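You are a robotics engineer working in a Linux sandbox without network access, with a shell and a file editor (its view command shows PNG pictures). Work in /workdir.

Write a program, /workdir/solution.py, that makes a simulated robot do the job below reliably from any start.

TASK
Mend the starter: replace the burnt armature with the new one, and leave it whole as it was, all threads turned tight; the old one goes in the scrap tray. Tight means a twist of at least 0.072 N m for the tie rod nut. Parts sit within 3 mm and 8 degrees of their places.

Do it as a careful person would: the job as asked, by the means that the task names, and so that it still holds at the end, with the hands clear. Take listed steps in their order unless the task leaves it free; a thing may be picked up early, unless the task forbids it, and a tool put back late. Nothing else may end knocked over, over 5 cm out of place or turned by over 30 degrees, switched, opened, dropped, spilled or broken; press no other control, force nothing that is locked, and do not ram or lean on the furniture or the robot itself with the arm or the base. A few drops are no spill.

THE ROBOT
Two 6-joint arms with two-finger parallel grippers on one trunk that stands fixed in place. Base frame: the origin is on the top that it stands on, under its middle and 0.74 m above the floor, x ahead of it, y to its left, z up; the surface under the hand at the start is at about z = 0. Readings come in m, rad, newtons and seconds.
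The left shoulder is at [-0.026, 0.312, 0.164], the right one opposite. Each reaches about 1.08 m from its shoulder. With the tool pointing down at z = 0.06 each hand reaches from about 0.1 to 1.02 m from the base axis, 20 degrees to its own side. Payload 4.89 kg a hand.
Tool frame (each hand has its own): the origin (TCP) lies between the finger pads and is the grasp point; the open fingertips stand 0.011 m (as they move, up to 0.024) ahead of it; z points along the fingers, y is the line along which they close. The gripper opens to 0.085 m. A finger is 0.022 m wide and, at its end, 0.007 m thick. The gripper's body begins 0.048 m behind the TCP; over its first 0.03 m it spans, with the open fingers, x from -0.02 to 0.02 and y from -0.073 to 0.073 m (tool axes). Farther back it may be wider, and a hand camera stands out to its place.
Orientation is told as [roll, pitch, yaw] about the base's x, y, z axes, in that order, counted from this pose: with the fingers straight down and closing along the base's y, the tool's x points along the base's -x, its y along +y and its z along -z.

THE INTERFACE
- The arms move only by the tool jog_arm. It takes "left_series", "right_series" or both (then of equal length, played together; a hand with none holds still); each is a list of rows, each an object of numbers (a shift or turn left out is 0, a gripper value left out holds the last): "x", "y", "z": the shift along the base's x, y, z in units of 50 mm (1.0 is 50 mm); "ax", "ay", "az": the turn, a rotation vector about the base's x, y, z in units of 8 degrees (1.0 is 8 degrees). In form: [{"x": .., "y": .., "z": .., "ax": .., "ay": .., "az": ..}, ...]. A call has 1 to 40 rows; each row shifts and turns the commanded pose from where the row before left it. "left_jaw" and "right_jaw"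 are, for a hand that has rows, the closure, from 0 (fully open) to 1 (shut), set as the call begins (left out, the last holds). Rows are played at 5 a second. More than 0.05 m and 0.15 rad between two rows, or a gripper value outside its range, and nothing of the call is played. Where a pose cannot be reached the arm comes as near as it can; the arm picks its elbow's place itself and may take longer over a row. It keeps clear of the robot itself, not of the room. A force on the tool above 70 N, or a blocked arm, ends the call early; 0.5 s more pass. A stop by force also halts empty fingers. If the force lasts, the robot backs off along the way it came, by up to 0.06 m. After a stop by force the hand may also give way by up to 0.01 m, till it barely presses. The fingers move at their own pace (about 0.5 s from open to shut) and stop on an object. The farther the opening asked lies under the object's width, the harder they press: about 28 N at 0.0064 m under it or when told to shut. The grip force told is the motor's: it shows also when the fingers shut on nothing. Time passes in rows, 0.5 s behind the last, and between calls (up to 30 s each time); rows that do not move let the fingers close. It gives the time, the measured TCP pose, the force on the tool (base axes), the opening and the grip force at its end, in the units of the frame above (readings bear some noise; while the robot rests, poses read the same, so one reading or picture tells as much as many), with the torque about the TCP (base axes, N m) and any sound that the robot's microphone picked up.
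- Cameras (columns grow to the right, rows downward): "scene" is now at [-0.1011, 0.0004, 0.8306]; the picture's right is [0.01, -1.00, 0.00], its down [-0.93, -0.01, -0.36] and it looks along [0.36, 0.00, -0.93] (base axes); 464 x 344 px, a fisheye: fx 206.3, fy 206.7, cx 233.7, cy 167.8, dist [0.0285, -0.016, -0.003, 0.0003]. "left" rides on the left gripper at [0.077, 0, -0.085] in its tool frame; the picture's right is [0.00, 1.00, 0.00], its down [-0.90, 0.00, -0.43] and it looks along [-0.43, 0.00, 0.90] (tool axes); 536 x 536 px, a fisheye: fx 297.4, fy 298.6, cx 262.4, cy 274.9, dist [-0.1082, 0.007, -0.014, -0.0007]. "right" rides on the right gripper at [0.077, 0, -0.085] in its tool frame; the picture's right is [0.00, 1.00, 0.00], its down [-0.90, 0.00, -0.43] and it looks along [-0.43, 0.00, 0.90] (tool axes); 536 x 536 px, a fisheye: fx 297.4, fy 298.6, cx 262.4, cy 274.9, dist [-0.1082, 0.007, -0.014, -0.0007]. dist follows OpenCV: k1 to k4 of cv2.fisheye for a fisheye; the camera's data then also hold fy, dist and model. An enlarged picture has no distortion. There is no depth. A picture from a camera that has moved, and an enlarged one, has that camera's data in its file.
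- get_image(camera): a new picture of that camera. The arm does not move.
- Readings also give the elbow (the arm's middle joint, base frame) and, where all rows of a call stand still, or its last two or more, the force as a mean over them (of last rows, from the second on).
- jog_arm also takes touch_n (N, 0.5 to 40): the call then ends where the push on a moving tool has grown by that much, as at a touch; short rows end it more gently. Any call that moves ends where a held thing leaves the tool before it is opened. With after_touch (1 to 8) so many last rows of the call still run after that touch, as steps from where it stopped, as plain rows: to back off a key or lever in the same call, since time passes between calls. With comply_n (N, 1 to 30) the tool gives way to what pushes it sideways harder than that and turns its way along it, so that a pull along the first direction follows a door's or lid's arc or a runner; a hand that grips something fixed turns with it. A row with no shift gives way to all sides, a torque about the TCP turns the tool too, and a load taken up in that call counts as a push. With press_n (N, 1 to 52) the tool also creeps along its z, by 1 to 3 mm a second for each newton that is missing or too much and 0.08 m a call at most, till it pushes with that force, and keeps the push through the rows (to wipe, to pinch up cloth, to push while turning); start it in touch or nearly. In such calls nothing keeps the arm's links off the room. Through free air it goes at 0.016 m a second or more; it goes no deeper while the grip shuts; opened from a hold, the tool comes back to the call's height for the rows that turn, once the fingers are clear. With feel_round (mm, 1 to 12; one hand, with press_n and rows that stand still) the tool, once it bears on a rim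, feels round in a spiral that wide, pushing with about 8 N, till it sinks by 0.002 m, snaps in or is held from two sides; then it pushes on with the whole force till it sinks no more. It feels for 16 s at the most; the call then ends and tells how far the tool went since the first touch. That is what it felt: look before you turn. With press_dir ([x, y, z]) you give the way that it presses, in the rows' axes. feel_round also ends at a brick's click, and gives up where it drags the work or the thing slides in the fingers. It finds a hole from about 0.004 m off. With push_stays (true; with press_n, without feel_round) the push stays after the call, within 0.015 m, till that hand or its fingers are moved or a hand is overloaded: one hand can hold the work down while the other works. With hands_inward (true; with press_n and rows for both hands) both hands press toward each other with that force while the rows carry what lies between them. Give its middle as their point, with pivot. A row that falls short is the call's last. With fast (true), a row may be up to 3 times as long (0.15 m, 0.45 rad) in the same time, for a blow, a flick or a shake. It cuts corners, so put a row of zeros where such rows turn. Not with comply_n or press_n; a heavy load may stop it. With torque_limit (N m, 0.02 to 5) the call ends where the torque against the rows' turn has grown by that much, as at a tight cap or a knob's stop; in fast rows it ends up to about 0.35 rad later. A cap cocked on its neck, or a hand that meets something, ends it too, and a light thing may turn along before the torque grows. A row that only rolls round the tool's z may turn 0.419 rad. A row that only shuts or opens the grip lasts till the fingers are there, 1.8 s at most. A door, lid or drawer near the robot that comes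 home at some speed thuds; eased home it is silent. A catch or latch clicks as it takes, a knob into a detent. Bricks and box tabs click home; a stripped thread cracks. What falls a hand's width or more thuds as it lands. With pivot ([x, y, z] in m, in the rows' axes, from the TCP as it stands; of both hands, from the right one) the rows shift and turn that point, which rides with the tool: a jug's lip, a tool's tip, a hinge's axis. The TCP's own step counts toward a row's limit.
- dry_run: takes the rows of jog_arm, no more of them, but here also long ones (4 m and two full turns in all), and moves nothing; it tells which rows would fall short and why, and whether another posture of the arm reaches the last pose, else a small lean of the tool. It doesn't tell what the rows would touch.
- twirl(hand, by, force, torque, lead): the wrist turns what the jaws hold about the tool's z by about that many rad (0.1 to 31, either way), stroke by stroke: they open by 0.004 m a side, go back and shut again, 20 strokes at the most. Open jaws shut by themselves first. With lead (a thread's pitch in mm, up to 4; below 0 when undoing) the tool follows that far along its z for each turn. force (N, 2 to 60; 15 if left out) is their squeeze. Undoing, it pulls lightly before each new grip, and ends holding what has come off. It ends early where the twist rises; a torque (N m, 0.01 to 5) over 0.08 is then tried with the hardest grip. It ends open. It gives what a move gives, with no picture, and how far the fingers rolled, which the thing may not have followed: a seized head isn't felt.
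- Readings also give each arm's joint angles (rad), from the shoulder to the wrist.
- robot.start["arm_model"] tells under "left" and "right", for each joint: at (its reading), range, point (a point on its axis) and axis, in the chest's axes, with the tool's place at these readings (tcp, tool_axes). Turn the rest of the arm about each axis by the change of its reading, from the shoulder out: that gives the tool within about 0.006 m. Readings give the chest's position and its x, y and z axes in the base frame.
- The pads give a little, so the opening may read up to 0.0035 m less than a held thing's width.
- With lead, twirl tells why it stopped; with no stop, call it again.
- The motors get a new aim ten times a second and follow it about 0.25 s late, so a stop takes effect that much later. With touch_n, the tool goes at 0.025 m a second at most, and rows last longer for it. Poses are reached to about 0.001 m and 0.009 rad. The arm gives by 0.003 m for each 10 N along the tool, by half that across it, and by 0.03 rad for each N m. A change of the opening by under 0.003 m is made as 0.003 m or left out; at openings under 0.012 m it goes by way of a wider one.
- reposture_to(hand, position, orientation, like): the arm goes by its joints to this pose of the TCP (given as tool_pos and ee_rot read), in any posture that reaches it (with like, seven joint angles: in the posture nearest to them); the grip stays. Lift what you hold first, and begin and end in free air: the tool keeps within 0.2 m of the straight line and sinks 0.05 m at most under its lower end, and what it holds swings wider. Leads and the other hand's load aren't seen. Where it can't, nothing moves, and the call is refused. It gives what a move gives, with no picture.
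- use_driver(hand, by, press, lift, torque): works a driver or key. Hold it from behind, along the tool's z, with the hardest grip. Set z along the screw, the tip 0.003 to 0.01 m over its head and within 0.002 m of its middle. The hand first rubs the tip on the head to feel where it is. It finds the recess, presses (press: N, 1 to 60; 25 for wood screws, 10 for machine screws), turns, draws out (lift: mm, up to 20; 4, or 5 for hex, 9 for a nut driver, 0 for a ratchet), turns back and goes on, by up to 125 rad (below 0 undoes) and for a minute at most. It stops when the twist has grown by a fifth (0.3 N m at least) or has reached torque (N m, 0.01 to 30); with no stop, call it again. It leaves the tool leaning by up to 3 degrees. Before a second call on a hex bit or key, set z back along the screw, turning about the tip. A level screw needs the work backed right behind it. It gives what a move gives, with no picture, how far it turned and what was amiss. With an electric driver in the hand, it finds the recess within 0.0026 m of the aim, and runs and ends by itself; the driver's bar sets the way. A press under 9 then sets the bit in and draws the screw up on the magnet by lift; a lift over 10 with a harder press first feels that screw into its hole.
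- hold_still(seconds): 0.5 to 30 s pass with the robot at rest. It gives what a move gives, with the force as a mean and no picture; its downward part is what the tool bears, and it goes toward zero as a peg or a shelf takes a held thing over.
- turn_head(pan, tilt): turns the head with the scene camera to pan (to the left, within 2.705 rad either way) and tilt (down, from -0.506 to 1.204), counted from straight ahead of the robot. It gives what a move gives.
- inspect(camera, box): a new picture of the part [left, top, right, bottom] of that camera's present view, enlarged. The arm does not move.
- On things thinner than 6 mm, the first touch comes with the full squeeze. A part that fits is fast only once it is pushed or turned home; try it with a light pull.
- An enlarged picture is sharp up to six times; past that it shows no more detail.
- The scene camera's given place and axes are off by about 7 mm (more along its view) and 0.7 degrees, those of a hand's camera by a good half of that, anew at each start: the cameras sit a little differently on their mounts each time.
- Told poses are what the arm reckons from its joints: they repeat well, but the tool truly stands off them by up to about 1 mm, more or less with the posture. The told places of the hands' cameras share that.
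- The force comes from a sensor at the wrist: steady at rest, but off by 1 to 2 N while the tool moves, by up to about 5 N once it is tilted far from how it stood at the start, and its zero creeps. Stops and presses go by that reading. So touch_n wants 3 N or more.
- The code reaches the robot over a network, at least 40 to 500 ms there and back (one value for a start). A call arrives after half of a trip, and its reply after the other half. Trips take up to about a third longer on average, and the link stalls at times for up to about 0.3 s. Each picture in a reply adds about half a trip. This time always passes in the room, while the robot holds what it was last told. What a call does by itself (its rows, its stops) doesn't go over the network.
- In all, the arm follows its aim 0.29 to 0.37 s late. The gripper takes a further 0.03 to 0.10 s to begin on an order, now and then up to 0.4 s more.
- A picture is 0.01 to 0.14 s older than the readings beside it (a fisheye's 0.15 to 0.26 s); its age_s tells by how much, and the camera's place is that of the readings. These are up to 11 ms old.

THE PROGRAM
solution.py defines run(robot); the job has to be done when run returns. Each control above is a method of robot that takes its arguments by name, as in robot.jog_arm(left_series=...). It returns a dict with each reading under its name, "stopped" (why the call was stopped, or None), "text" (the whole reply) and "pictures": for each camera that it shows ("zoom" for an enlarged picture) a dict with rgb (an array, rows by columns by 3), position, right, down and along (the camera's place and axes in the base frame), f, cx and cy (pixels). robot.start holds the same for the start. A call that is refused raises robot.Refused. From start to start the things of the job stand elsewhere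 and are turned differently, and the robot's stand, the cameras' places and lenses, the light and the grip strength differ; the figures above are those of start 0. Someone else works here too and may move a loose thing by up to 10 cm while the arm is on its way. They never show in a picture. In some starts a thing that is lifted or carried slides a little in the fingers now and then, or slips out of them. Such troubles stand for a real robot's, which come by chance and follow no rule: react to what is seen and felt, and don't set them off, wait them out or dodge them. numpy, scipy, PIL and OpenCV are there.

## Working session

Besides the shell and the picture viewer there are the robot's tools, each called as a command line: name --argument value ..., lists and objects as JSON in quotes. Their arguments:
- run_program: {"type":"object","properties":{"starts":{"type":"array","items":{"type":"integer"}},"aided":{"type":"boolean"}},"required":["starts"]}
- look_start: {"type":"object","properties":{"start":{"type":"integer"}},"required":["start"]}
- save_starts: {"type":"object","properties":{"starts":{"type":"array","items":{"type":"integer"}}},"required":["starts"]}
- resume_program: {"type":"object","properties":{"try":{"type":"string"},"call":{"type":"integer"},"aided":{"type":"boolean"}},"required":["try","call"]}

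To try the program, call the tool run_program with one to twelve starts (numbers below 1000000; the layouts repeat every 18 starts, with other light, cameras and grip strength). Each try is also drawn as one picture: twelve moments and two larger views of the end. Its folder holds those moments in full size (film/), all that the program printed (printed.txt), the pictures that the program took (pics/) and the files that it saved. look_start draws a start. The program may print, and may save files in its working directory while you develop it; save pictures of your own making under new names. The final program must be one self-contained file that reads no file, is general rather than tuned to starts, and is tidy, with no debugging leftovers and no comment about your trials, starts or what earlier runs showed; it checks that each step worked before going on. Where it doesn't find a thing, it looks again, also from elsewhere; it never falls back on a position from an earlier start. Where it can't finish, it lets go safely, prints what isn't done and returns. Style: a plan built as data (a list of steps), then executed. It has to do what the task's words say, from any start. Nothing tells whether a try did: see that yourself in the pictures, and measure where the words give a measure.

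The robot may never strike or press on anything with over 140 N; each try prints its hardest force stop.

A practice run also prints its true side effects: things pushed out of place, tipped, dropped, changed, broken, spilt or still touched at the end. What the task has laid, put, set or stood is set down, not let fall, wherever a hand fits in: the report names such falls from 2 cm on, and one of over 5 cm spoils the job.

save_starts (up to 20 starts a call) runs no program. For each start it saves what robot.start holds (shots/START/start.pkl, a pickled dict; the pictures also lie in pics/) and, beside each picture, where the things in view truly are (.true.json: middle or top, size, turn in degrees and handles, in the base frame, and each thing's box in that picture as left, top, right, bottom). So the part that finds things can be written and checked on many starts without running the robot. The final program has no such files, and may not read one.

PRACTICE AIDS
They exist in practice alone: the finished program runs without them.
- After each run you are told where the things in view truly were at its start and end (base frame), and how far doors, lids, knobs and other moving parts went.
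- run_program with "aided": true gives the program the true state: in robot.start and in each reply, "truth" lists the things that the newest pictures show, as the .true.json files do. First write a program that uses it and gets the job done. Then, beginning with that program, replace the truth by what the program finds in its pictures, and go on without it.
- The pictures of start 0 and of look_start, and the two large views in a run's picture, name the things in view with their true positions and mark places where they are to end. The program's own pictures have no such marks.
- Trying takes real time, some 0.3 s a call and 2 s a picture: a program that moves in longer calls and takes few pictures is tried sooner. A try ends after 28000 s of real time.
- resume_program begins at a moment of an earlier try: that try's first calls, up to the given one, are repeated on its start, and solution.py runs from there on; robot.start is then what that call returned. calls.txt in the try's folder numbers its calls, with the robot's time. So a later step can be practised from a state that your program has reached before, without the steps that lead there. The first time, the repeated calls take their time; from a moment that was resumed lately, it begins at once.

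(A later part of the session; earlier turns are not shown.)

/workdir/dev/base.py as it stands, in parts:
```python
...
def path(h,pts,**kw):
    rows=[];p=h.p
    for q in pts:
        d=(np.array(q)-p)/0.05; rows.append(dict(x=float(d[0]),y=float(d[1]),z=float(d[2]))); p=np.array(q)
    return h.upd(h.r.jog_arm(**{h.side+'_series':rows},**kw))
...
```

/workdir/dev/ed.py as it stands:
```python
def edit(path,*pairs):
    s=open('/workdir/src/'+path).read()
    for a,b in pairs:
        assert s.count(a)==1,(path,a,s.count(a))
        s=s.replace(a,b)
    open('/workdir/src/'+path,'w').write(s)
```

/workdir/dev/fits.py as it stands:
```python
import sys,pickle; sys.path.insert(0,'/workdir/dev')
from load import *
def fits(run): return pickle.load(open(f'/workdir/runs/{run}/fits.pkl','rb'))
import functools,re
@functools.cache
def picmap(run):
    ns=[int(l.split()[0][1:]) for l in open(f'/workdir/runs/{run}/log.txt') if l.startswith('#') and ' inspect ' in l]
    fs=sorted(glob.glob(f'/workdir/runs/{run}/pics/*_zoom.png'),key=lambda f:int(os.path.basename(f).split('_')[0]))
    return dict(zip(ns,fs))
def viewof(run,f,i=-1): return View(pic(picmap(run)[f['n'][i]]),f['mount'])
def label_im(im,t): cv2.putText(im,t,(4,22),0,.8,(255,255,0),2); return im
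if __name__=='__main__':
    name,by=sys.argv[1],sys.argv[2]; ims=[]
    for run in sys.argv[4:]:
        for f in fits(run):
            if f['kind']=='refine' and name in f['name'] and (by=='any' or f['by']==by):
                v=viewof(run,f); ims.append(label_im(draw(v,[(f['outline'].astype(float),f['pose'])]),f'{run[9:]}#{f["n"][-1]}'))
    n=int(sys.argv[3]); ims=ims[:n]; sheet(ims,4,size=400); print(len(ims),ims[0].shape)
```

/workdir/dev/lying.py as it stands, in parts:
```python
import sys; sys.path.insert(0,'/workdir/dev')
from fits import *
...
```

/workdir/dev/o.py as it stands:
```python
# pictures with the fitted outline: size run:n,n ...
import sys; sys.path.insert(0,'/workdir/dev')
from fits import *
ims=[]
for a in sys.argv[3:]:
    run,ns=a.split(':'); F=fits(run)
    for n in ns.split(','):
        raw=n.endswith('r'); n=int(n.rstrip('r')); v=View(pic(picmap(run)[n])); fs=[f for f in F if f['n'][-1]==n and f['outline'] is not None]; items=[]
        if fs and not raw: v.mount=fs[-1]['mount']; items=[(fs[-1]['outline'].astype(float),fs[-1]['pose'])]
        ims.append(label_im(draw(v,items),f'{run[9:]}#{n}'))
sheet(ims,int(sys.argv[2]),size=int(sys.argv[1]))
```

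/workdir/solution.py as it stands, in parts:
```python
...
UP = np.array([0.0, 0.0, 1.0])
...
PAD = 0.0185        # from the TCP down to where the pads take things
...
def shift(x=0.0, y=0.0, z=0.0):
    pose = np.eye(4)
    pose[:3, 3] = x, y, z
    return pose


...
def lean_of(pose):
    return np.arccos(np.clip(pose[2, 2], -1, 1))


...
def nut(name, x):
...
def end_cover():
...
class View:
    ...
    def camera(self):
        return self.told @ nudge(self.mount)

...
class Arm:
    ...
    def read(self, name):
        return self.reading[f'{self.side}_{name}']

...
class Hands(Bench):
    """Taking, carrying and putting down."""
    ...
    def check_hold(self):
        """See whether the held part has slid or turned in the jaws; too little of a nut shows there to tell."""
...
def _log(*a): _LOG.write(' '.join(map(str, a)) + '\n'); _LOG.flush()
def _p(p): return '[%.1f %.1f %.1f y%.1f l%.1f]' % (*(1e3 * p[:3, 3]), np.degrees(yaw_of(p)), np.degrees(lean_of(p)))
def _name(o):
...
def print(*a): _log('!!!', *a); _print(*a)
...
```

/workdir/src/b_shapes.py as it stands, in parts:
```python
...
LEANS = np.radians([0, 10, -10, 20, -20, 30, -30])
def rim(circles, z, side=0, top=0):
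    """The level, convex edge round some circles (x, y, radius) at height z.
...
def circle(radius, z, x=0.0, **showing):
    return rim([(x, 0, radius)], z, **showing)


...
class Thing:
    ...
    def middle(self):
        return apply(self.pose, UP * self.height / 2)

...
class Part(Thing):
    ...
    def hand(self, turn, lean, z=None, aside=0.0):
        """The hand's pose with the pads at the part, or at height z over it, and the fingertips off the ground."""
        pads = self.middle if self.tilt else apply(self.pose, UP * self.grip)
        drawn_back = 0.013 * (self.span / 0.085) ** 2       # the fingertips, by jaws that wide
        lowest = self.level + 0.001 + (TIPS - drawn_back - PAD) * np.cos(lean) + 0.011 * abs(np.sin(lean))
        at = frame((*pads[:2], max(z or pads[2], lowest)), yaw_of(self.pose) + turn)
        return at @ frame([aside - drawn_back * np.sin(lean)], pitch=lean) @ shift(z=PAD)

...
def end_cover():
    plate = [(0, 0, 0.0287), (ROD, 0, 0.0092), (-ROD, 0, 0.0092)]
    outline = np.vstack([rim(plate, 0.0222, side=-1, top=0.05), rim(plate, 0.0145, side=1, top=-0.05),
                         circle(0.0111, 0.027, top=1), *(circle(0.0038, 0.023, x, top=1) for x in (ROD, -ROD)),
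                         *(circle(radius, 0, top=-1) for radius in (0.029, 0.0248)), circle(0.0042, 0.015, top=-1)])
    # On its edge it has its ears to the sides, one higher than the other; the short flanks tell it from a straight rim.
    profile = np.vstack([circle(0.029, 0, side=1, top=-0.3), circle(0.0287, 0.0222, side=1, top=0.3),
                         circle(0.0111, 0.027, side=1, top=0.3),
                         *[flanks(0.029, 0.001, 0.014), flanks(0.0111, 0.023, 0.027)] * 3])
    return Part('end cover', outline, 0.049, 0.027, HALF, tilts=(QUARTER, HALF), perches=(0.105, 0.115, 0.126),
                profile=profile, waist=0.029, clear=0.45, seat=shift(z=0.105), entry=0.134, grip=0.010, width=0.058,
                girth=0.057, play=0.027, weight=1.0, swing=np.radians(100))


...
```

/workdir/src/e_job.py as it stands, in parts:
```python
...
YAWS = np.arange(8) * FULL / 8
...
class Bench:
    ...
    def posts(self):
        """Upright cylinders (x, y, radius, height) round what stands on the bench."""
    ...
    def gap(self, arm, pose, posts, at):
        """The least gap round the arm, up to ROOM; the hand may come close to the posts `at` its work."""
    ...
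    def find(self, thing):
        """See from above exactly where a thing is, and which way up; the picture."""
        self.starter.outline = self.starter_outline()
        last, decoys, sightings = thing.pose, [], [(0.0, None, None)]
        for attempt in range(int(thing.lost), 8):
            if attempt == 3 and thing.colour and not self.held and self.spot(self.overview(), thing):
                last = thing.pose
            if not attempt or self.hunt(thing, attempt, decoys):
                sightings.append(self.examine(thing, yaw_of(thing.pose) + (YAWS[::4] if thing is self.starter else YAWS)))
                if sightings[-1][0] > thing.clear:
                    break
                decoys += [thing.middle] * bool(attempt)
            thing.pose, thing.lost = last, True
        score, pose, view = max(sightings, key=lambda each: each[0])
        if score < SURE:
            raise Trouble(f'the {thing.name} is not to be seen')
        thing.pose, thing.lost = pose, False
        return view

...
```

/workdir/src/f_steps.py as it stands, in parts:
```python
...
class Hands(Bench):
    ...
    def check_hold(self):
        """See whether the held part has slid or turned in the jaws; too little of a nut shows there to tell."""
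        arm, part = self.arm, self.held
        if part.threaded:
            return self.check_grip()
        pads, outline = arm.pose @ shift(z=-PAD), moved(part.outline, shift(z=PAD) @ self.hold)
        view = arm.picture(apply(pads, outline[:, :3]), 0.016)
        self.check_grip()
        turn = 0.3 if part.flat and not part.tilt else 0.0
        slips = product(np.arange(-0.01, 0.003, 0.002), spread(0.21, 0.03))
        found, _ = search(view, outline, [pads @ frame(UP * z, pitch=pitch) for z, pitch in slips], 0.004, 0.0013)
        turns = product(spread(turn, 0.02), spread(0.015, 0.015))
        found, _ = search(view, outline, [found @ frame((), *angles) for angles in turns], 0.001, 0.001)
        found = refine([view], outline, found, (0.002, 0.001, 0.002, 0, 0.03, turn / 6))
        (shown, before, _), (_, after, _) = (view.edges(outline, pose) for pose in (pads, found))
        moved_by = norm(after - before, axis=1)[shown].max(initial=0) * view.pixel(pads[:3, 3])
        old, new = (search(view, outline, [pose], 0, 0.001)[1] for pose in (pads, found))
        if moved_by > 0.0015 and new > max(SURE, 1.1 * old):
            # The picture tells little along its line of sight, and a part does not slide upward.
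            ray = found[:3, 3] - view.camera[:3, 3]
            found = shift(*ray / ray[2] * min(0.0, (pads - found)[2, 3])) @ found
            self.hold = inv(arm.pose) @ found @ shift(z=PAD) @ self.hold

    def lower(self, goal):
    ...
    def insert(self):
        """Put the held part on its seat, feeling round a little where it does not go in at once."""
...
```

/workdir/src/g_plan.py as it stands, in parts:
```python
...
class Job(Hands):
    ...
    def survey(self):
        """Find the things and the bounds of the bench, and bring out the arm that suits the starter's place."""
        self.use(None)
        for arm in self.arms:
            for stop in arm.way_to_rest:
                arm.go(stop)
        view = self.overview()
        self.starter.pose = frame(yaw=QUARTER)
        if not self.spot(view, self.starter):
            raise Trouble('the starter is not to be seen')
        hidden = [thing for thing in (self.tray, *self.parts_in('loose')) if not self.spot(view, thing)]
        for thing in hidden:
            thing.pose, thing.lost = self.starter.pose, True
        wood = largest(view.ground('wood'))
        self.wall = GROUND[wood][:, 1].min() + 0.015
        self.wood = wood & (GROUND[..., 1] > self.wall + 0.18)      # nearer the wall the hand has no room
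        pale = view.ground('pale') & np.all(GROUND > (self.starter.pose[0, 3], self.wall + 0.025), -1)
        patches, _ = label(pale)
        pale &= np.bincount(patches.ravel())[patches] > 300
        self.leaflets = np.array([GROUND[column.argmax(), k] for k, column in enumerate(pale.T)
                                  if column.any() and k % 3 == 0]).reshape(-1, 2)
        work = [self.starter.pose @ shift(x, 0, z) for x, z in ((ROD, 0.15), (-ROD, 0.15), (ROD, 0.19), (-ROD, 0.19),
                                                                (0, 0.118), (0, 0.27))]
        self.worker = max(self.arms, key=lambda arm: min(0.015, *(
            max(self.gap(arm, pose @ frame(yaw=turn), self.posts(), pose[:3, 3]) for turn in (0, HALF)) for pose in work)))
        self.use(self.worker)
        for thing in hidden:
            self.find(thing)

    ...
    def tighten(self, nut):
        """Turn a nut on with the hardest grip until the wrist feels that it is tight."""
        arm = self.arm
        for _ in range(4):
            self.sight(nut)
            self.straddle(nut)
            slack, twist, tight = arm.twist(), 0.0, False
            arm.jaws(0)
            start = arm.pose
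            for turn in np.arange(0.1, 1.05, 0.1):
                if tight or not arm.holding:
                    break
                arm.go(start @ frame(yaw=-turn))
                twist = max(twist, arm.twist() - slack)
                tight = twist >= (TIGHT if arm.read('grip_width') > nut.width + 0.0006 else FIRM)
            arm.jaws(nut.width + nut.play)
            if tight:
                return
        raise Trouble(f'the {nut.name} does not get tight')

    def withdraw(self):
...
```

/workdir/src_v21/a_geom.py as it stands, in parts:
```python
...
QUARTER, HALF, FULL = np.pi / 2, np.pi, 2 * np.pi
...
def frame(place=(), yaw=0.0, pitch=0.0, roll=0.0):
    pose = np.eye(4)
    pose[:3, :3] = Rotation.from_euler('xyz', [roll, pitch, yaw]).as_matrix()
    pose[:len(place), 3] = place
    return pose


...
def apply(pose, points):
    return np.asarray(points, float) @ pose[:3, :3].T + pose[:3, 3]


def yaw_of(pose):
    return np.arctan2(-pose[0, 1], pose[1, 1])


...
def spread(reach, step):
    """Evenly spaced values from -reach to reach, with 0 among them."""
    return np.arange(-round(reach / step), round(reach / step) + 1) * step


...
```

```bash
cd /workdir; grep -n "refine starter\|!!!\|HOLD" runs/029_start5/log.txt | cut -c1-150; grep -c "lower<insert" runs/029_start5/log.txt; echo; grep -H "HOLD" runs/02[257]_*/log.txt | grep -v start65 | cut -c6-150; echo; for r in runs/02[57]_*; do echo -n "$(basename $r):$(grep -c 'lower<insert' $r/log.txt) "; done; python3 dev/o.py 500 3 029_start5:89,96,78
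```

```text
21:   refine starter [355.3 -384.1 -4.6 y90.0 l0.3]  
27:   refine starter [354.7 -383.4 -5.5 y90.1 l0.3]  
33:   refine starter [354.7 -383.2 -4.9 y90.1 l0.1]  
39:   refine starter [353.3 -383.8 -5.1 y90.0 l0.5]  
45:   refine starter [353.4 -384.5 -5.7 y90.0 l0.4]  
51:   refine starter [353.8 -384.2 -5.1 y90.1 l0.5]  
52:   refine starter [354.2 -383.9 0.0 y90.2 l0.1]  [-1.8  3.1 -4.3  1.1  4.7  0.3]
110:   refine starter [354.0 -383.9 0.0 y90.2 l0.0]  
138:   HOLD [5.6 0.0 -28.3 y179.8 l0.0] -> [8.4 -0.6 -30.0 y178.6 l1.1]
237:   HOLD [8.4 -0.6 -30.0 y178.6 l1.1] -> [6.7 -0.6 -30.1 y176.4 l0.8]
301:   HOLD [6.7 -0.6 -30.1 y176.4 l0.8] -> [7.5 -0.6 -29.8 y176.2 l3.8]
322:   refine starter [354.4 -383.9 0.0 y90.2 l0.0]  
324:!!! The starter is mended and the burnt armature is in the scrap tray.
14

022_start40/log.txt:   HOLD [-0.1 0.0 -28.5 y179.9 l0.3] -> [-1.6 -0.2 -28.2 y180.0 l0.2]
022_start40/log.txt:   HOLD [-0.1 0.0 -25.2 y179.9 l0.2] -> [-3.8 0.1 -23.6 y180.0 l0.1]
022_start40/log.txt:   HOLD [0.2 0.0 -28.2 y179.9 l0.2] -> [1.8 -0.6 -27.3 y179.4 l6.2]
022_start44/log.txt:   HOLD [-0.6 0.0 -110.8 y-0.0 l0.1] -> [-1.2 0.2 -107.9 y0.0 l0.2]
022_start44/log.txt:   HOLD [-1.2 0.2 -107.9 y0.0 l0.2] -> [-5.3 0.4 -106.6 y-0.0 l1.0]
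022_start47/log.txt:   HOLD [0.4 0.0 -28.3 y179.8 l0.1] -> [0.7 0.0 -31.5 y178.1 l0.4]
022_start52/log.txt:   HOLD [-0.2 0.0 -28.7 y-180.0 l0.3] -> [2.0 0.9 -28.2 y-180.0 l0.0]
022_start53/log.txt:   HOLD [-0.5 0.0 -28.7 y179.8 l0.2] -> [-0.1 0.3 -29.3 y-175.8 l0.2]
022_start53/log.txt:   HOLD [-0.3 0.0 -29.3 y179.9 l0.0] -> [-0.5 0.2 -28.4 y-180.0 l1.0]
025_start37/log.txt:   HOLD [-0.3 0.0 -25.2 y-179.8 l0.2] -> [-0.4 -0.7 -25.3 y-179.8 l2.2]
025_start42/log.txt:   HOLD [0.3 0.0 -110.8 y-0.0 l0.0] -> [0.2 -0.8 -112.5 y-0.0 l1.5]
025_start43/log.txt:   HOLD [0.5 0.0 -29.0 y-180.0 l0.3] -> [1.5 0.3 -31.1 y-179.8 l10.3]
025_start43/log.txt:   HOLD [1.5 0.3 -31.1 y-179.8 l10.3] -> [-0.8 0.5 -30.5 y-179.7 l10.0]
025_start43/log.txt:   HOLD [-0.8 0.5 -30.5 y-179.7 l10.0] -> [-1.5 0.4 -30.5 y-179.6 l15.4]
025_start43/log.txt:   HOLD [-1.5 0.4 -30.5 y-179.6 l15.4] -> [-1.7 0.4 -30.3 y-179.6 l14.9]
025_start46/log.txt:   HOLD [0.3 0.0 -29.1 y-179.7 l0.1] -> [-1.1 0.7 -29.3 y-179.5 l5.9]
025_start50/log.txt:   HOLD [0.6 0.0 -110.4 y-0.0 l0.0] -> [0.3 1.0 -114.5 y0.0 l1.2]
025_start50/log.txt:   HOLD [-0.5 0.0 -25.0 y-180.0 l0.1] -> [-1.6 0.9 -25.0 y178.1 l0.7]
025_start50/log.txt:   HOLD [-0.1 0.0 -28.5 y179.5 l0.0] -> [1.2 0.2 -29.1 y179.9 l2.9]
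025_start50/log.txt:   HOLD [1.2 0.2 -29.1 y179.9 l2.9] -> [0.8 0.3 -30.1 y-179.7 l1.3]
025_start50/log.txt:   HOLD [0.8 0.3 -30.1 y-179.7 l1.3] -> [1.5 0.4 -31.1 y179.5 l7.7]
025_start50/log.txt:   HOLD [1.5 0.4 -31.1 y179.5 l7.7] -> [-0.5 0.6 -30.4 y179.9 l7.2]
027_start58/log.txt:   HOLD [-0.4 0.0 -28.8 y-180.0 l0.1] -> [3.8 0.2 -34.2 y-175.0 l7.0]
027_start63/log.txt:   HOLD [0.2 0.0 -25.2 y0.1 l0.1] -> [-0.9 1.3 -25.3 y0.9 l2.1]
027_start63/log.txt:   HOLD [0.1 0.0 -28.8 y-180.0 l0.2] -> [2.6 -0.7 -30.2 y178.9 l1.8]
027_start63/log.txt:   HOLD [2.6 -0.7 -30.2 y178.9 l1.8] -> [3.5 -0.5 -30.0 y179.7 l4.0]
027_start70/log.txt:   HOLD [-0.2 0.0 -29.4 y-179.8 l0.3] -> [2.7 -1.0 -33.5 y-174.3 l5.5]
027_start71/log.txt:   HOLD [0.2 0.0 -28.8 y179.9 l0.1] -> [3.7 -0.3 -30.1 y-180.0 l1.2]
027_start71/log.txt:   HOLD [-3.9 0.0 -18.4 y-179.9 l149.9] -> [-4.3 -0.8 -22.3 y-179.9 l161.2]
027_start71/log.txt:   HOLD [3.8 0.0 -24.2 y-0.0 l20.2] -> [4.2 1.3 -23.9 y0.8 l23.3]
027_start71/log.txt:   HOLD [0.3 0.0 -28.6 y179.8 l0.1] -> [-2.2 0.2 -28.9 y-176.0 l0.6]
027_start71/log.txt:   HOLD [-2.2 0.2 -28.9 y-176.0 l0.6] -> [0.6 0.4 -31.5 y-173.9 l1.6]
027_start76/log.txt:   HOLD [-0.2 0.0 -25.2 y179.8 l0.2] -> [-1.2 -0.3 -25.6 y-179.7 l0.4]
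027_start80/log.txt:   HOLD [-0.0 0.0 -28.7 y179.8 l0.0] -> [3.0 0.2 -29.8 y-179.2 l1.7]
027_start88/log.txt:   HOLD [-0.3 0.0 -25.0 y-180.0 l0.1] -> [1.6 -0.1 -25.0 y-179.8 l0.1]
027_start88/log.txt:   HOLD [0.5 0.0 -28.7 y179.9 l0.0] -> [1.6 0.6 -28.7 y179.9 l2.9]

025_start37:6 025_start38:6 025_start39:6 025_start42:6 025_start43:25 025_start46:10 025_start48:6 025_start49:6 025_start50:19 025_start51:6 027_start54:6 027_start58:6 027_start59:9 027_start62:6 027_start63:19 027_start65:10 027_start70:2 027_start71:12 027_start76:6 027_start80:10 027_start82:6 027_start88:19 
```

View /tmp/m.png

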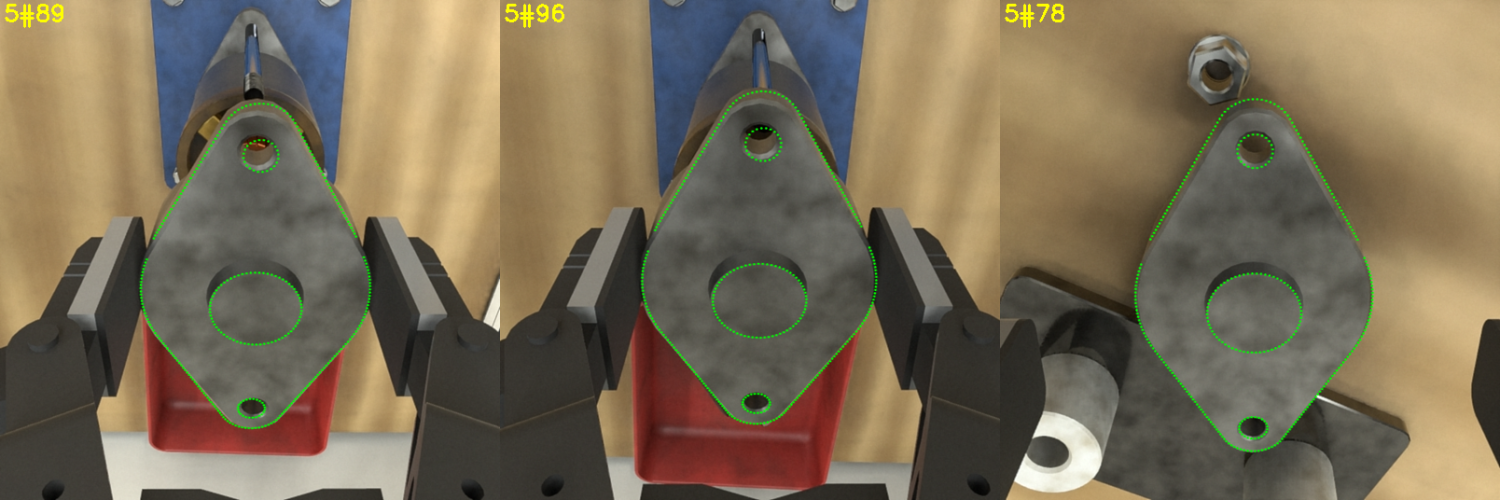

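```bash
cd /workdir; for r in 027_start63 027_start88 027_start80 025_start50 025_start43; do echo "== $r"; sed -n '/STEP fit .*cover/,/STEP run_down/p' runs/$r/log.txt | grep -E "lower<insert|HOLD|refine held|!!!|TRUE end cover" | sed -E 's/lower<insert<fit jog_arm series=[0-9]+,ouch_n=[0-9.]+//; s/F\[.*//' | cut -c1-110 | awk '{printf "%s |", $0} /^#/{print ""}' | sed -E 's/ +/ /g; s/refine held end cover \[[^]]*\]//g; s/TRUE end cover/T/g' | cut -c1-330 | head -8; done
```

```text
== 027_start63
  slip [2.3 -0.7 -1.5 y-1.2 l1.5] | HOLD [0.1 0.0 -28.8 y-180.0 l0.2] -> [2.6 -0.7 -30.2 y178.9 l1.8] |#398 t1000 [305.4 -282.8 154.6 y-89.1 l1.8] |
  slip [0.2 -0.0 0.2 y0.9 l1.9] |#404 t1009 [305.9 -283.0 154.3 y-89.1 l1.8] |
  slip [0.4 0.1 0.2 y0.8 l2.2] | HOLD [2.6 -0.7 -30.2 y178.9 l1.8] -> [3.5 -0.5 -30.0 y179.7 l4.0] |#410 t1018 [305.9 -282.8 155.2 y-90.2 l4.1] |
  slip [-0.1 -0.2 -0.1 y0.2 l1.8] |#415 t1026 [304.5 -281.6 155.9 y-90.2 l4.2] |
  slip [-2.0 0.1 1.9 y0.2 l0.9] |#421 t1035 [304.1 -282.8 155.2 y-90.1 l4.1] |
  slip [-0.8 -0.0 0.8 y-0.2 l1.2] |#427 t1044 [304.5 -284.0 153.6 y-90.2 l4.1] |
  slip [0.1 0.1 0.1 y0.2 l2.1] |#432 t1052 [305.3 -284.2 153.9 y-90.2 l4.2] |
  slip [-2.5 -0.3 2.5 y0.2 l1.2] |#439 t1062 [306.8 -283.0 155.4 y-90.1 l4.0] |
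== 027_start88
  slip [1.0 0.5 -1.0 y0.4 l1.7] |#440 t1087 [304.6 -434.3 153.5 y-90.1 l0.2] |
  slip [0.8 0.3 -0.9 y0.0 l1.5] |#446 t1096 [305.6 -434.1 154.2 y-90.2 l0.2] |
  slip [0.1 0.8 0.2 y-0.3 l0.7] |#452 t1105 [305.3 -433.4 154.9 y-90.2 l0.2] |
  slip [-1.1 0.4 1.2 y0.0 l0.4] |#458 t1114 [304.6 -433.4 154.8 y-90.2 l0.2] |
  slip [1.0 0.5 -0.9 y0.0 l1.4] |#466 t1126 [304.0 -434.4 153.7 y-90.2 l0.2] |
  slip [-1.0 0.5 1.1 y0.0 l0.5] |#472 t1135 [304.1 -434.6 151.5 y-90.2 l0.4] |
  slip [-0.2 0.7 0.9 y0.0 l2.9] | HOLD [0.5 0.0 -28.7 y179.9 l0.0] -> [1.6 0.6 -28.7 y179.9 l2.9] |#482 t1149 [305.3 -435.1 153.5 y-90.6 l3.1] |
  slip [-0.8 -0.1 0.8 y0.0 l0.3] |#488 t1158 [306.2 -434.5 154.2 y-89.9 l2.8] |
== 027_start80
  slip [2.1 0.2 -1.6 y0.3 l1.4] |#424 t1118 [354.7 -283.2 133.8 y-89.8 l0.0] |
== 025_start50
  slip [0.8 0.3 -1.0 y0.7 l1.2] |#385 t1075 [355.0 -234.6 152.5 y-89.5 l0.2] |
  slip [0.8 0.2 -0.6 y0.4 l2.9] | HOLD [-0.1 0.0 -28.5 y179.5 l0.0] -> [1.2 0.2 -29.1 y179.9 l2.9] |#393 t1088 [356.3 -234.7 154.4 y-90.5 l2.9] |
  slip [1.5 0.2 -1.6 y0.6 l1.1] |#398 t1096 [355.5 -234.6 153.9 y-90.5 l2.9] |
  slip [0.1 0.1 0.0 y-0.2 l0.9] |#403 t1105 [355.0 -234.5 154.3 y-90.4 l3.0] |
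  slip [-0.1 0.0 -0.1 y-0.2 l0.9] |#412 t1119 [354.6 -235.3 152.5 y-90.4 l3.0] |
  slip [0.4 0.1 -0.9 y0.4 l4.2] | HOLD [1.2 0.2 -29.1 y179.9 l2.9] -> [0.8 0.3 -30.1 y-179.7 l1.3] |#422 t1135 [355.0 -234.5 148.6 y-90.8 l1.3] |
  slip [2.0 0.2 -0.9 y-0.8 l6.4] | HOLD [0.8 0.3 -30.1 y-179.7 l1.3] -> [1.5 0.4 -31.1 y179.5 l7.7] |#428 t1146 [355.8 -230.1 155.2 y-89.5 l7.6] |
  slip [1.0 0.7 -2.2 y-1.0 l2.2] |#435 t1157 [357.1 -228.5 155.2 y-89.5 l7.5] |
== 025_start43
  slip [-0.6 -0.0 0.8 y-0.2 l0.3] |#398 t911 [255.3 -234.5 153.8 y-90.2 l0.5] |
  slip [0.2 -0.0 -0.3 y0.2 l1.3] |#404 t919 [255.8 -234.4 154.7 y-90.2 l0.5] |
  slip [-0.7 0.3 1.3 y-0.2 l0.4] |#410 t927 [255.6 -233.9 155.1 y-90.2 l0.5] |
  slip [1.2 0.4 -1.1 y-0.4 l1.7] |#415 t934 [254.6 -233.8 154.4 y-90.2 l0.5] |
  slip [1.2 0.2 -1.2 y-0.4 l1.8] |#420 t941 [254.5 -234.4 153.3 y-90.1 l0.6] |
  slip [3.0 0.2 -2.2 y0.2 l10.6] | HOLD [0.5 0.0 -29.0 y-180.0 l0.3] -> [1.5 0.3 -31.1 y-179.8 l10.3] |#427 t950 [254.7 -227.8 155.9 y-90.1 l10.4] |
  slip [-3.8 0.2 2.5 y0.1 l0.4] | HOLD [1.5 0.3 -31.1 y-179.8 l10.3] -> [-0.8 0.5 -30.5 y-179.7 l10.0] |#433 t958 [255.5 -231.2 154.2 y-90.6 l10.3] |
  slip [-1.5 -0.4 2.6 y-0.0 l0.3] |#440 t967 [257.0 -229.5 155.9 y-90.6 l10.4] |
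```

```bash
cd /workdir; python3 - <<'E'
import sys; sys.path.insert(0,'/workdir/dev')
from ed import edit
edit('f_steps.py',
('''            # The picture tells little along its line of sight, and a part does not slide upward.
            ray = found[:3, 3] - view.camera[:3, 3]
            found = shift(*ray / ray[2] * min(0.0, (pads - found)[2, 3])) @ found
            self.hold = inv(arm.pose) @ found @ shift(z=PAD) @ self.hold
''','''            # The picture tells little along its line of sight, so a slide up that line, or a bit down it, is left out.
            slip = inv(pads) @ found
            ray = (slip - inv(pads) @ view.camera)[:3, 3]
            ray /= norm(ray)
            ahead, down = slip[[0, 2], 3] / ray[[0, 2]]
            depth = np.clip(ahead, min(0.0, down), down)
            self.hold = shift(*-ray * depth * (depth < 0.0035) - PAD * UP) @ slip @ shift(z=PAD) @ self.hold
'''))
E
bash build.sh final; awk 'length>120{print FILENAME":"FNR": "length": "$0}' src/[a-y]*.py; python3 -m pyflakes solution.py 2>&1 | head; python3 - <<'E'
import ast,re
s=open('/workdir/solution.py').read(); t=ast.parse(s)
names=set()
for n in ast.walk(t):
    if isinstance(n,(ast.FunctionDef,ast.ClassDef)): names.add(n.name)
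    elif isinstance(n,ast.alias): names.add(n.asname or n.name)
    elif isinstance(n,ast.Name) and isinstance(n.ctx,ast.Store): names.add(n.id)
    elif isinstance(n,ast.Attribute) and isinstance(n.ctx,ast.Store): names.add(n.attr)
print([n for n in names if len(re.findall(r'\b'+n+r'\b',s))<2])
E
```

```text
1559 solution.py
src/b_shapes.py:176: 125:         return [[self.hand(turn, lean, aside=aside)] for turn, lean, aside in product(self.turns, LEANS, (0, 0.006, -0.006))]
src/b_shapes.py:230: 127:                          circle(0.025, 0, side=1, top=-0.3), *[flanks(0.0282, 0.005, 0.012), flanks(0.025, 0.001, 0.004)] * 4])
src/c_view.py:127: 121:     """Slide the outline level from each of the poses; the best pose and its score (0 to 1). `odds` weighs the slides."""
src/c_view.py:142: 128:         seen = (cv2.remap(field, np.float32(view.through_lens(*points + slides)), None, cv2.INTER_LINEAR) for slides in batches)
src/e_job.py:248: 123:         sites = [(np.r_[place, 0], 0.07) for place in places] + [(apply(self.starter.pose, UP * z), 0.05) for z in perches]
src/e_job.py:256: 126:             sites = [(np.r_[thing.middle[:2], thing.level + lift], 0.008) for lift in ([0] if thing.small else (0.003, 0.01))]
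src/e_job.py:273: 122:                 sightings.append(self.examine(thing, yaw_of(thing.pose) + (YAWS[::4] if thing is self.starter else YAWS)))
src/f_steps.py:37: 133:         radius, lifts = (0.0, np.arange(-0.001, 0.015, 0.0007)) if seated else (0.004 if part.small else 0.002, spread(0.014, 0.001))
src/f_steps.py:316: 122:         ways = [[starter.pose @ part.seat @ frame(UP * z, turn) @ inv(self.hold) for z in (0, gap)] for turn in (0, HALF)]
src/f_steps.py:345: 124:         ways = [[self.tray.pose @ frame(yaw=heading) @ frame((run, 0, height), facing, lean * np.cos(facing)) @ shift(z=PAD)
src/g_plan.py:36: 123:             max(self.gap(arm, pose @ frame(yaw=turn), self.posts(), pose[:3, 3]) for turn in (0, HALF)) for pose in work)))
python3.13: No module named pyflakes
[]
```

```bash
cd /workdir; python3 - <<'E'
import sys; sys.path.insert(0,'/workdir/dev')
from ed import edit
edit('b_shapes.py',
('''        return [[self.hand(turn, lean, aside=aside)] for turn, lean, aside in product(self.turns, LEANS, (0, 0.006, -0.006))]''',
'''        return [[self.hand(turn, lean, aside=aside)]
                for turn, lean, aside in product(self.turns, LEANS, (0, 0.006, -0.006))]'''),
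('''circle(0.025, 0, side=1, top=-0.3), *[flanks''','''circle(0.025, 0, side=1, top=-0.3),
                         *[flanks'''),
('''    # On its edge it has its ears to the sides, one higher than the other; the short flanks tell it from a straight rim.
''','''    # On its edge its ears may be at any height. The short flanks count thrice, as they tell it from a straight rim.
'''))
edit('c_view.py',
('''    """Slide the outline level from each of the poses; the best pose and its score (0 to 1). `odds` weighs the slides."""''',
'''    """Slide the outline level from each pose; the best pose and its score (0 to 1). `odds` weighs the slides."""'''),
('''cv2.INTER_LINEAR) for slides in batches)''','''cv2.INTER_LINEAR)
                for slides in batches)'''))
edit('e_job.py',
('''        sites = [(np.r_[place, 0], 0.07) for place in places] + [(apply(self.starter.pose, UP * z), 0.05) for z in perches]
''','''        sites = [(np.r_[place, 0], 0.07) for place in places]
        sites += [(apply(self.starter.pose, UP * z), 0.05) for z in perches]
'''),
('''            sites = [(np.r_[thing.middle[:2], thing.level + lift], 0.008) for lift in ([0] if thing.small else (0.003, 0.01))]
''','''            lifts = [0] if thing.small else [0.003, 0.01]
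            sites = [(np.r_[thing.middle[:2], thing.level + lift], 0.008) for lift in lifts]
'''),
('''        last, decoys, sightings = thing.pose, [], [(0.0, None, None)]
''','''        last, decoys, sightings = thing.pose, [], [(0.0, None, None)]
        turns = YAWS[::4] if thing is self.starter else YAWS
'''),
('''yaw_of(thing.pose) + (YAWS[::4] if thing is self.starter else YAWS)))''','''yaw_of(thing.pose) + turns))'''))
edit('f_steps.py',
('''        radius, lifts = (0.0, np.arange(-0.001, 0.015, 0.0007)) if seated else (0.004 if part.small else 0.002, spread(0.014, 0.001))
''','''        radius = 0.0 if seated else 0.004 if part.small else 0.002
        lifts = np.arange(-0.001, 0.015, 0.0007) if seated else spread(0.014, 0.001)
'''),
('''for z in (0, gap)] for turn in (0, HALF)]''','''for z in (0, gap)]
                for turn in (0, HALF)]'''),
('''        ways = [[self.tray.pose @ frame(yaw=heading) @ frame((run, 0, height), facing, lean * np.cos(facing)) @ shift(z=PAD)
''','''        ways = [[self.tray.pose @ frame(yaw=heading)
                 @ frame((run, 0, height), facing, lean * np.cos(facing)) @ shift(z=PAD)
'''))
edit('g_plan.py',
('''        self.worker = max(self.arms, key=lambda arm: min(0.015, *(
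            max(self.gap(arm, pose @ frame(yaw=turn), self.posts(), pose[:3, 3]) for turn in (0, HALF)) for pose in work)))
''','''        gaps = [[[self.gap(arm, pose @ frame(yaw=turn), self.posts(), pose[:3, 3]) for turn in (0, HALF)]
                 for pose in work] for arm in self.arms]
        self.worker = self.arms[np.max(gaps, 2).min(1, initial=0.015).argmax()]
'''))
E
bash build.sh final; awk 'length>120{print FILENAME":"FNR": "length}' src/[a-y]*.py; rm -rf src_v22; cp -r src src_v22; time bash /tmp/runmock.sh | cut -c1-120
```

```text
1569 solution.py
0 OK left real sim 1490 cpu 28 lean 0 tray room 20.0 lean 30-0 [(-0.02, 0.11), (-0.05, 0.13), (-0.13, 0.12), (0.01, 0.17
1 OK left real sim 1495 cpu 29 lean 0 tray room 20.0 lean 30-0 [(-0.03, 0.11), (-0.05, 0.14), (-0.12, 0.13), (0.01, 0.17
2 OK left real sim 1502 cpu 29 lean 0 tray room 20.0 lean 30-0 [(-0.03, 0.12), (-0.08, 0.07), (-0.1, 0.14), (-0.01, 0.18
3 OK left real sim 1479 cpu 27 lean 0 tray room 20.0 lean 30-0 [(0.08, 0.09), (-0.1, 0.03), (-0.17, 0.05), (-0.21, 0.14)
4 OK left real sim 1607 cpu 26 lean 0 tray room 17.7 lean 42-24 [(-0.05, 0.1), (-0.08, 0.14), (-0.08, 0.21), (-0.17, 0.1
5 OK right real sim 1525 cpu 29 lean 0 tray room 20.0 lean 30-0 [(-0.03, 0.1), (-0.03, 0.15), (-0.03, 0.22), (-0.09, 0.1
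6 OK left real sim 1504 cpu 28 lean 0 tray room 20.0 lean 30-0 [(0.08, 0.09), (-0.1, -0.01), (-0.02, 0.25), (-0.16, -0.0
7 OK left real sim 1484 cpu 29 lean 0 tray room 20.0 lean 30-0 [(-0.02, 0.11), (-0.05, 0.13), (-0.05, 0.2), (-0.14, 0.14
8 OK left real sim 1548 cpu 30 lean 35 tray room 20.0 lean 30-0 [(-0.1, 0.02), (-0.14, 0.05), (-0.16, 0.12), (0.12, 0.11
9 OK left real sim 1495 cpu 27 lean 0 tray room 20.0 lean 30-0 [(-0.03, 0.11), (-0.05, 0.14), (-0.12, 0.13), (0.01, 0.17
10 OK left real sim 1622 cpu 28 lean 0 tray room 20.0 lean 42-24 [(-0.03, 0.28), (-0.05, 0.24), (-0.1, 0.18), (-0.16, 0.
11 OK left real sim 1641 cpu 27 lean 0 tray room 11.5 lean 42-24 [(0.02, 0.14), (0.07, 0.09), (-0.09, 0.11), (0.13, 0.08
12 OK left real sim 1483 cpu 27 lean 0 tray room 20.0 lean 30-0 [(0.01, 0.11), (-0.02, 0.14), (-0.02, 0.21), (0.13, 0.05
13 OK left real sim 1500 cpu 29 lean 0 tray room 20.0 lean 30-0 [(-0.1, 0.02), (-0.13, 0.06), (-0.14, 0.13), (-0.1, 0.23
14 OK left real sim 1502 cpu 30 lean 0 tray room 20.0 lean 30-0 [(0.02, 0.11), (-0.01, 0.14), (-0.08, 0.17), (-0.02, 0.2
15 OK left real sim 1599 cpu 26 lean 10 tray room 20.0 lean 30-12 [(-0.03, 0.11), (-0.03, 0.16), (-0.1, 0.15), (-0.02, 0
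16 OK right real sim 1536 cpu 33 lean 0 tray room 20.0 lean 30-0 [(-0.03, 0.28), (-0.06, 0.26), (-0.14, 0.25), (0.02, 0.
17 OK left real sim 1455 cpu 30 lean 0 tray room 20.0 lean 30-0 [(-0.02, 0.11), (-0.05, 0.13), (-0.11, 0.08), (0.01, 0.1
real	4m18.308s
user	8m28.092s
sys	0m0.687s
```

```bash
cd /workdir; python3 - <<'E'
import sys; sys.path.insert(0,'/workdir/dev')
from ed import edit
edit('g_plan.py',
('''            if tight:
                return
''','''            if tight:
                print(f'The {nut.name} is tight at {twist:.3f} N m.')
                return
'''))
E
cat > /tmp/ch.py <<'E'
import sys,re; sys.path.insert(0,'/workdir/dev')
from fits import *
P=lambda p:'[%.1f %.1f %.1f y%.1f l%.1f]' % (*(1e3 * p[:3, 3]), np.degrees(yaw_of(p)), np.degrees(lean_of(p)))
for run in ('029_start5','027_start63','027_start58','027_start80','025_start46'):
    L=open(f'runs/{run}/log.txt').read().split('\n'); F=fits(run)
    for i,l in enumerate(L):
        if 'HOLD' in l and 'end cover' in L[i-1]:
            n=int(L[i-2].split()[0][1:]); f=[f for f in F if f['n'][-1]==n and f['kind']=='refine'][0]; v=viewof(run,f)
            x,y,z,yaw,_=map(float,re.findall(r'-?\d+\.\d',l)[:5])
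            class A:
                pose=f['hand']; picture=staticmethod(lambda *a:v)
            h=Hands.__new__(Hands); h.arm=A; h.held=replace(end_cover(),pose=frame()); h.hold=frame((x/1e3,y/1e3,z/1e3),np.radians(yaw)); h.check_grip=lambda:None
            h.check_hold(); print(run,l,'now',P(h.hold)); break
E
python3 /tmp/ch.py; bash build.sh final; grep -n "DEV\|truth\|_log\|open(" solution.py
```

```text
1570 solution.py
Traceback (most recent call last):
  File "/tmp/ch.py", line 8, in <module>
    n=int(L[i-2].split()[0][1:]); f=[f for f in F if f['n'][-1]==n and f['kind']=='refine'][0]; v=viewof(run,f)
ValueError: invalid literal for int() with base 10: 'earch'
```

```bash
cd /workdir; sed -i "s/n=int(L\[i-2\].split()\[0\]\[1:\]);/n=int([x for x in L[:i] if x.startswith('#')][-1].split()[0][1:]);/" /tmp/ch.py; python3 /tmp/ch.py
```

```text
029_start5    HOLD [5.6 0.0 -28.3 y179.8 l0.0] -> [8.4 -0.6 -30.0 y178.6 l1.1] now [7.1 -0.7 -28.2 y178.5 l1.0]
027_start63    HOLD [0.1 0.0 -28.8 y-180.0 l0.2] -> [2.6 -0.7 -30.2 y178.9 l1.8] now [1.5 -0.6 -28.8 y178.9 l1.8]
027_start58    HOLD [-0.4 0.0 -28.8 y-180.0 l0.1] -> [3.8 0.2 -34.2 y-175.0 l7.0] now [3.3 0.3 -32.0 y-175.6 l0.1]
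027_start80    HOLD [-0.0 0.0 -28.7 y179.8 l0.0] -> [3.0 0.2 -29.8 y-179.2 l1.7] now [2.0 0.4 -28.7 y-180.0 l1.5]
025_start46    HOLD [0.3 0.0 -29.1 y-179.7 l0.1] -> [-1.1 0.7 -29.3 y-179.5 l5.9] now [-0.3 1.1 -29.1 y179.4 l4.8]
```

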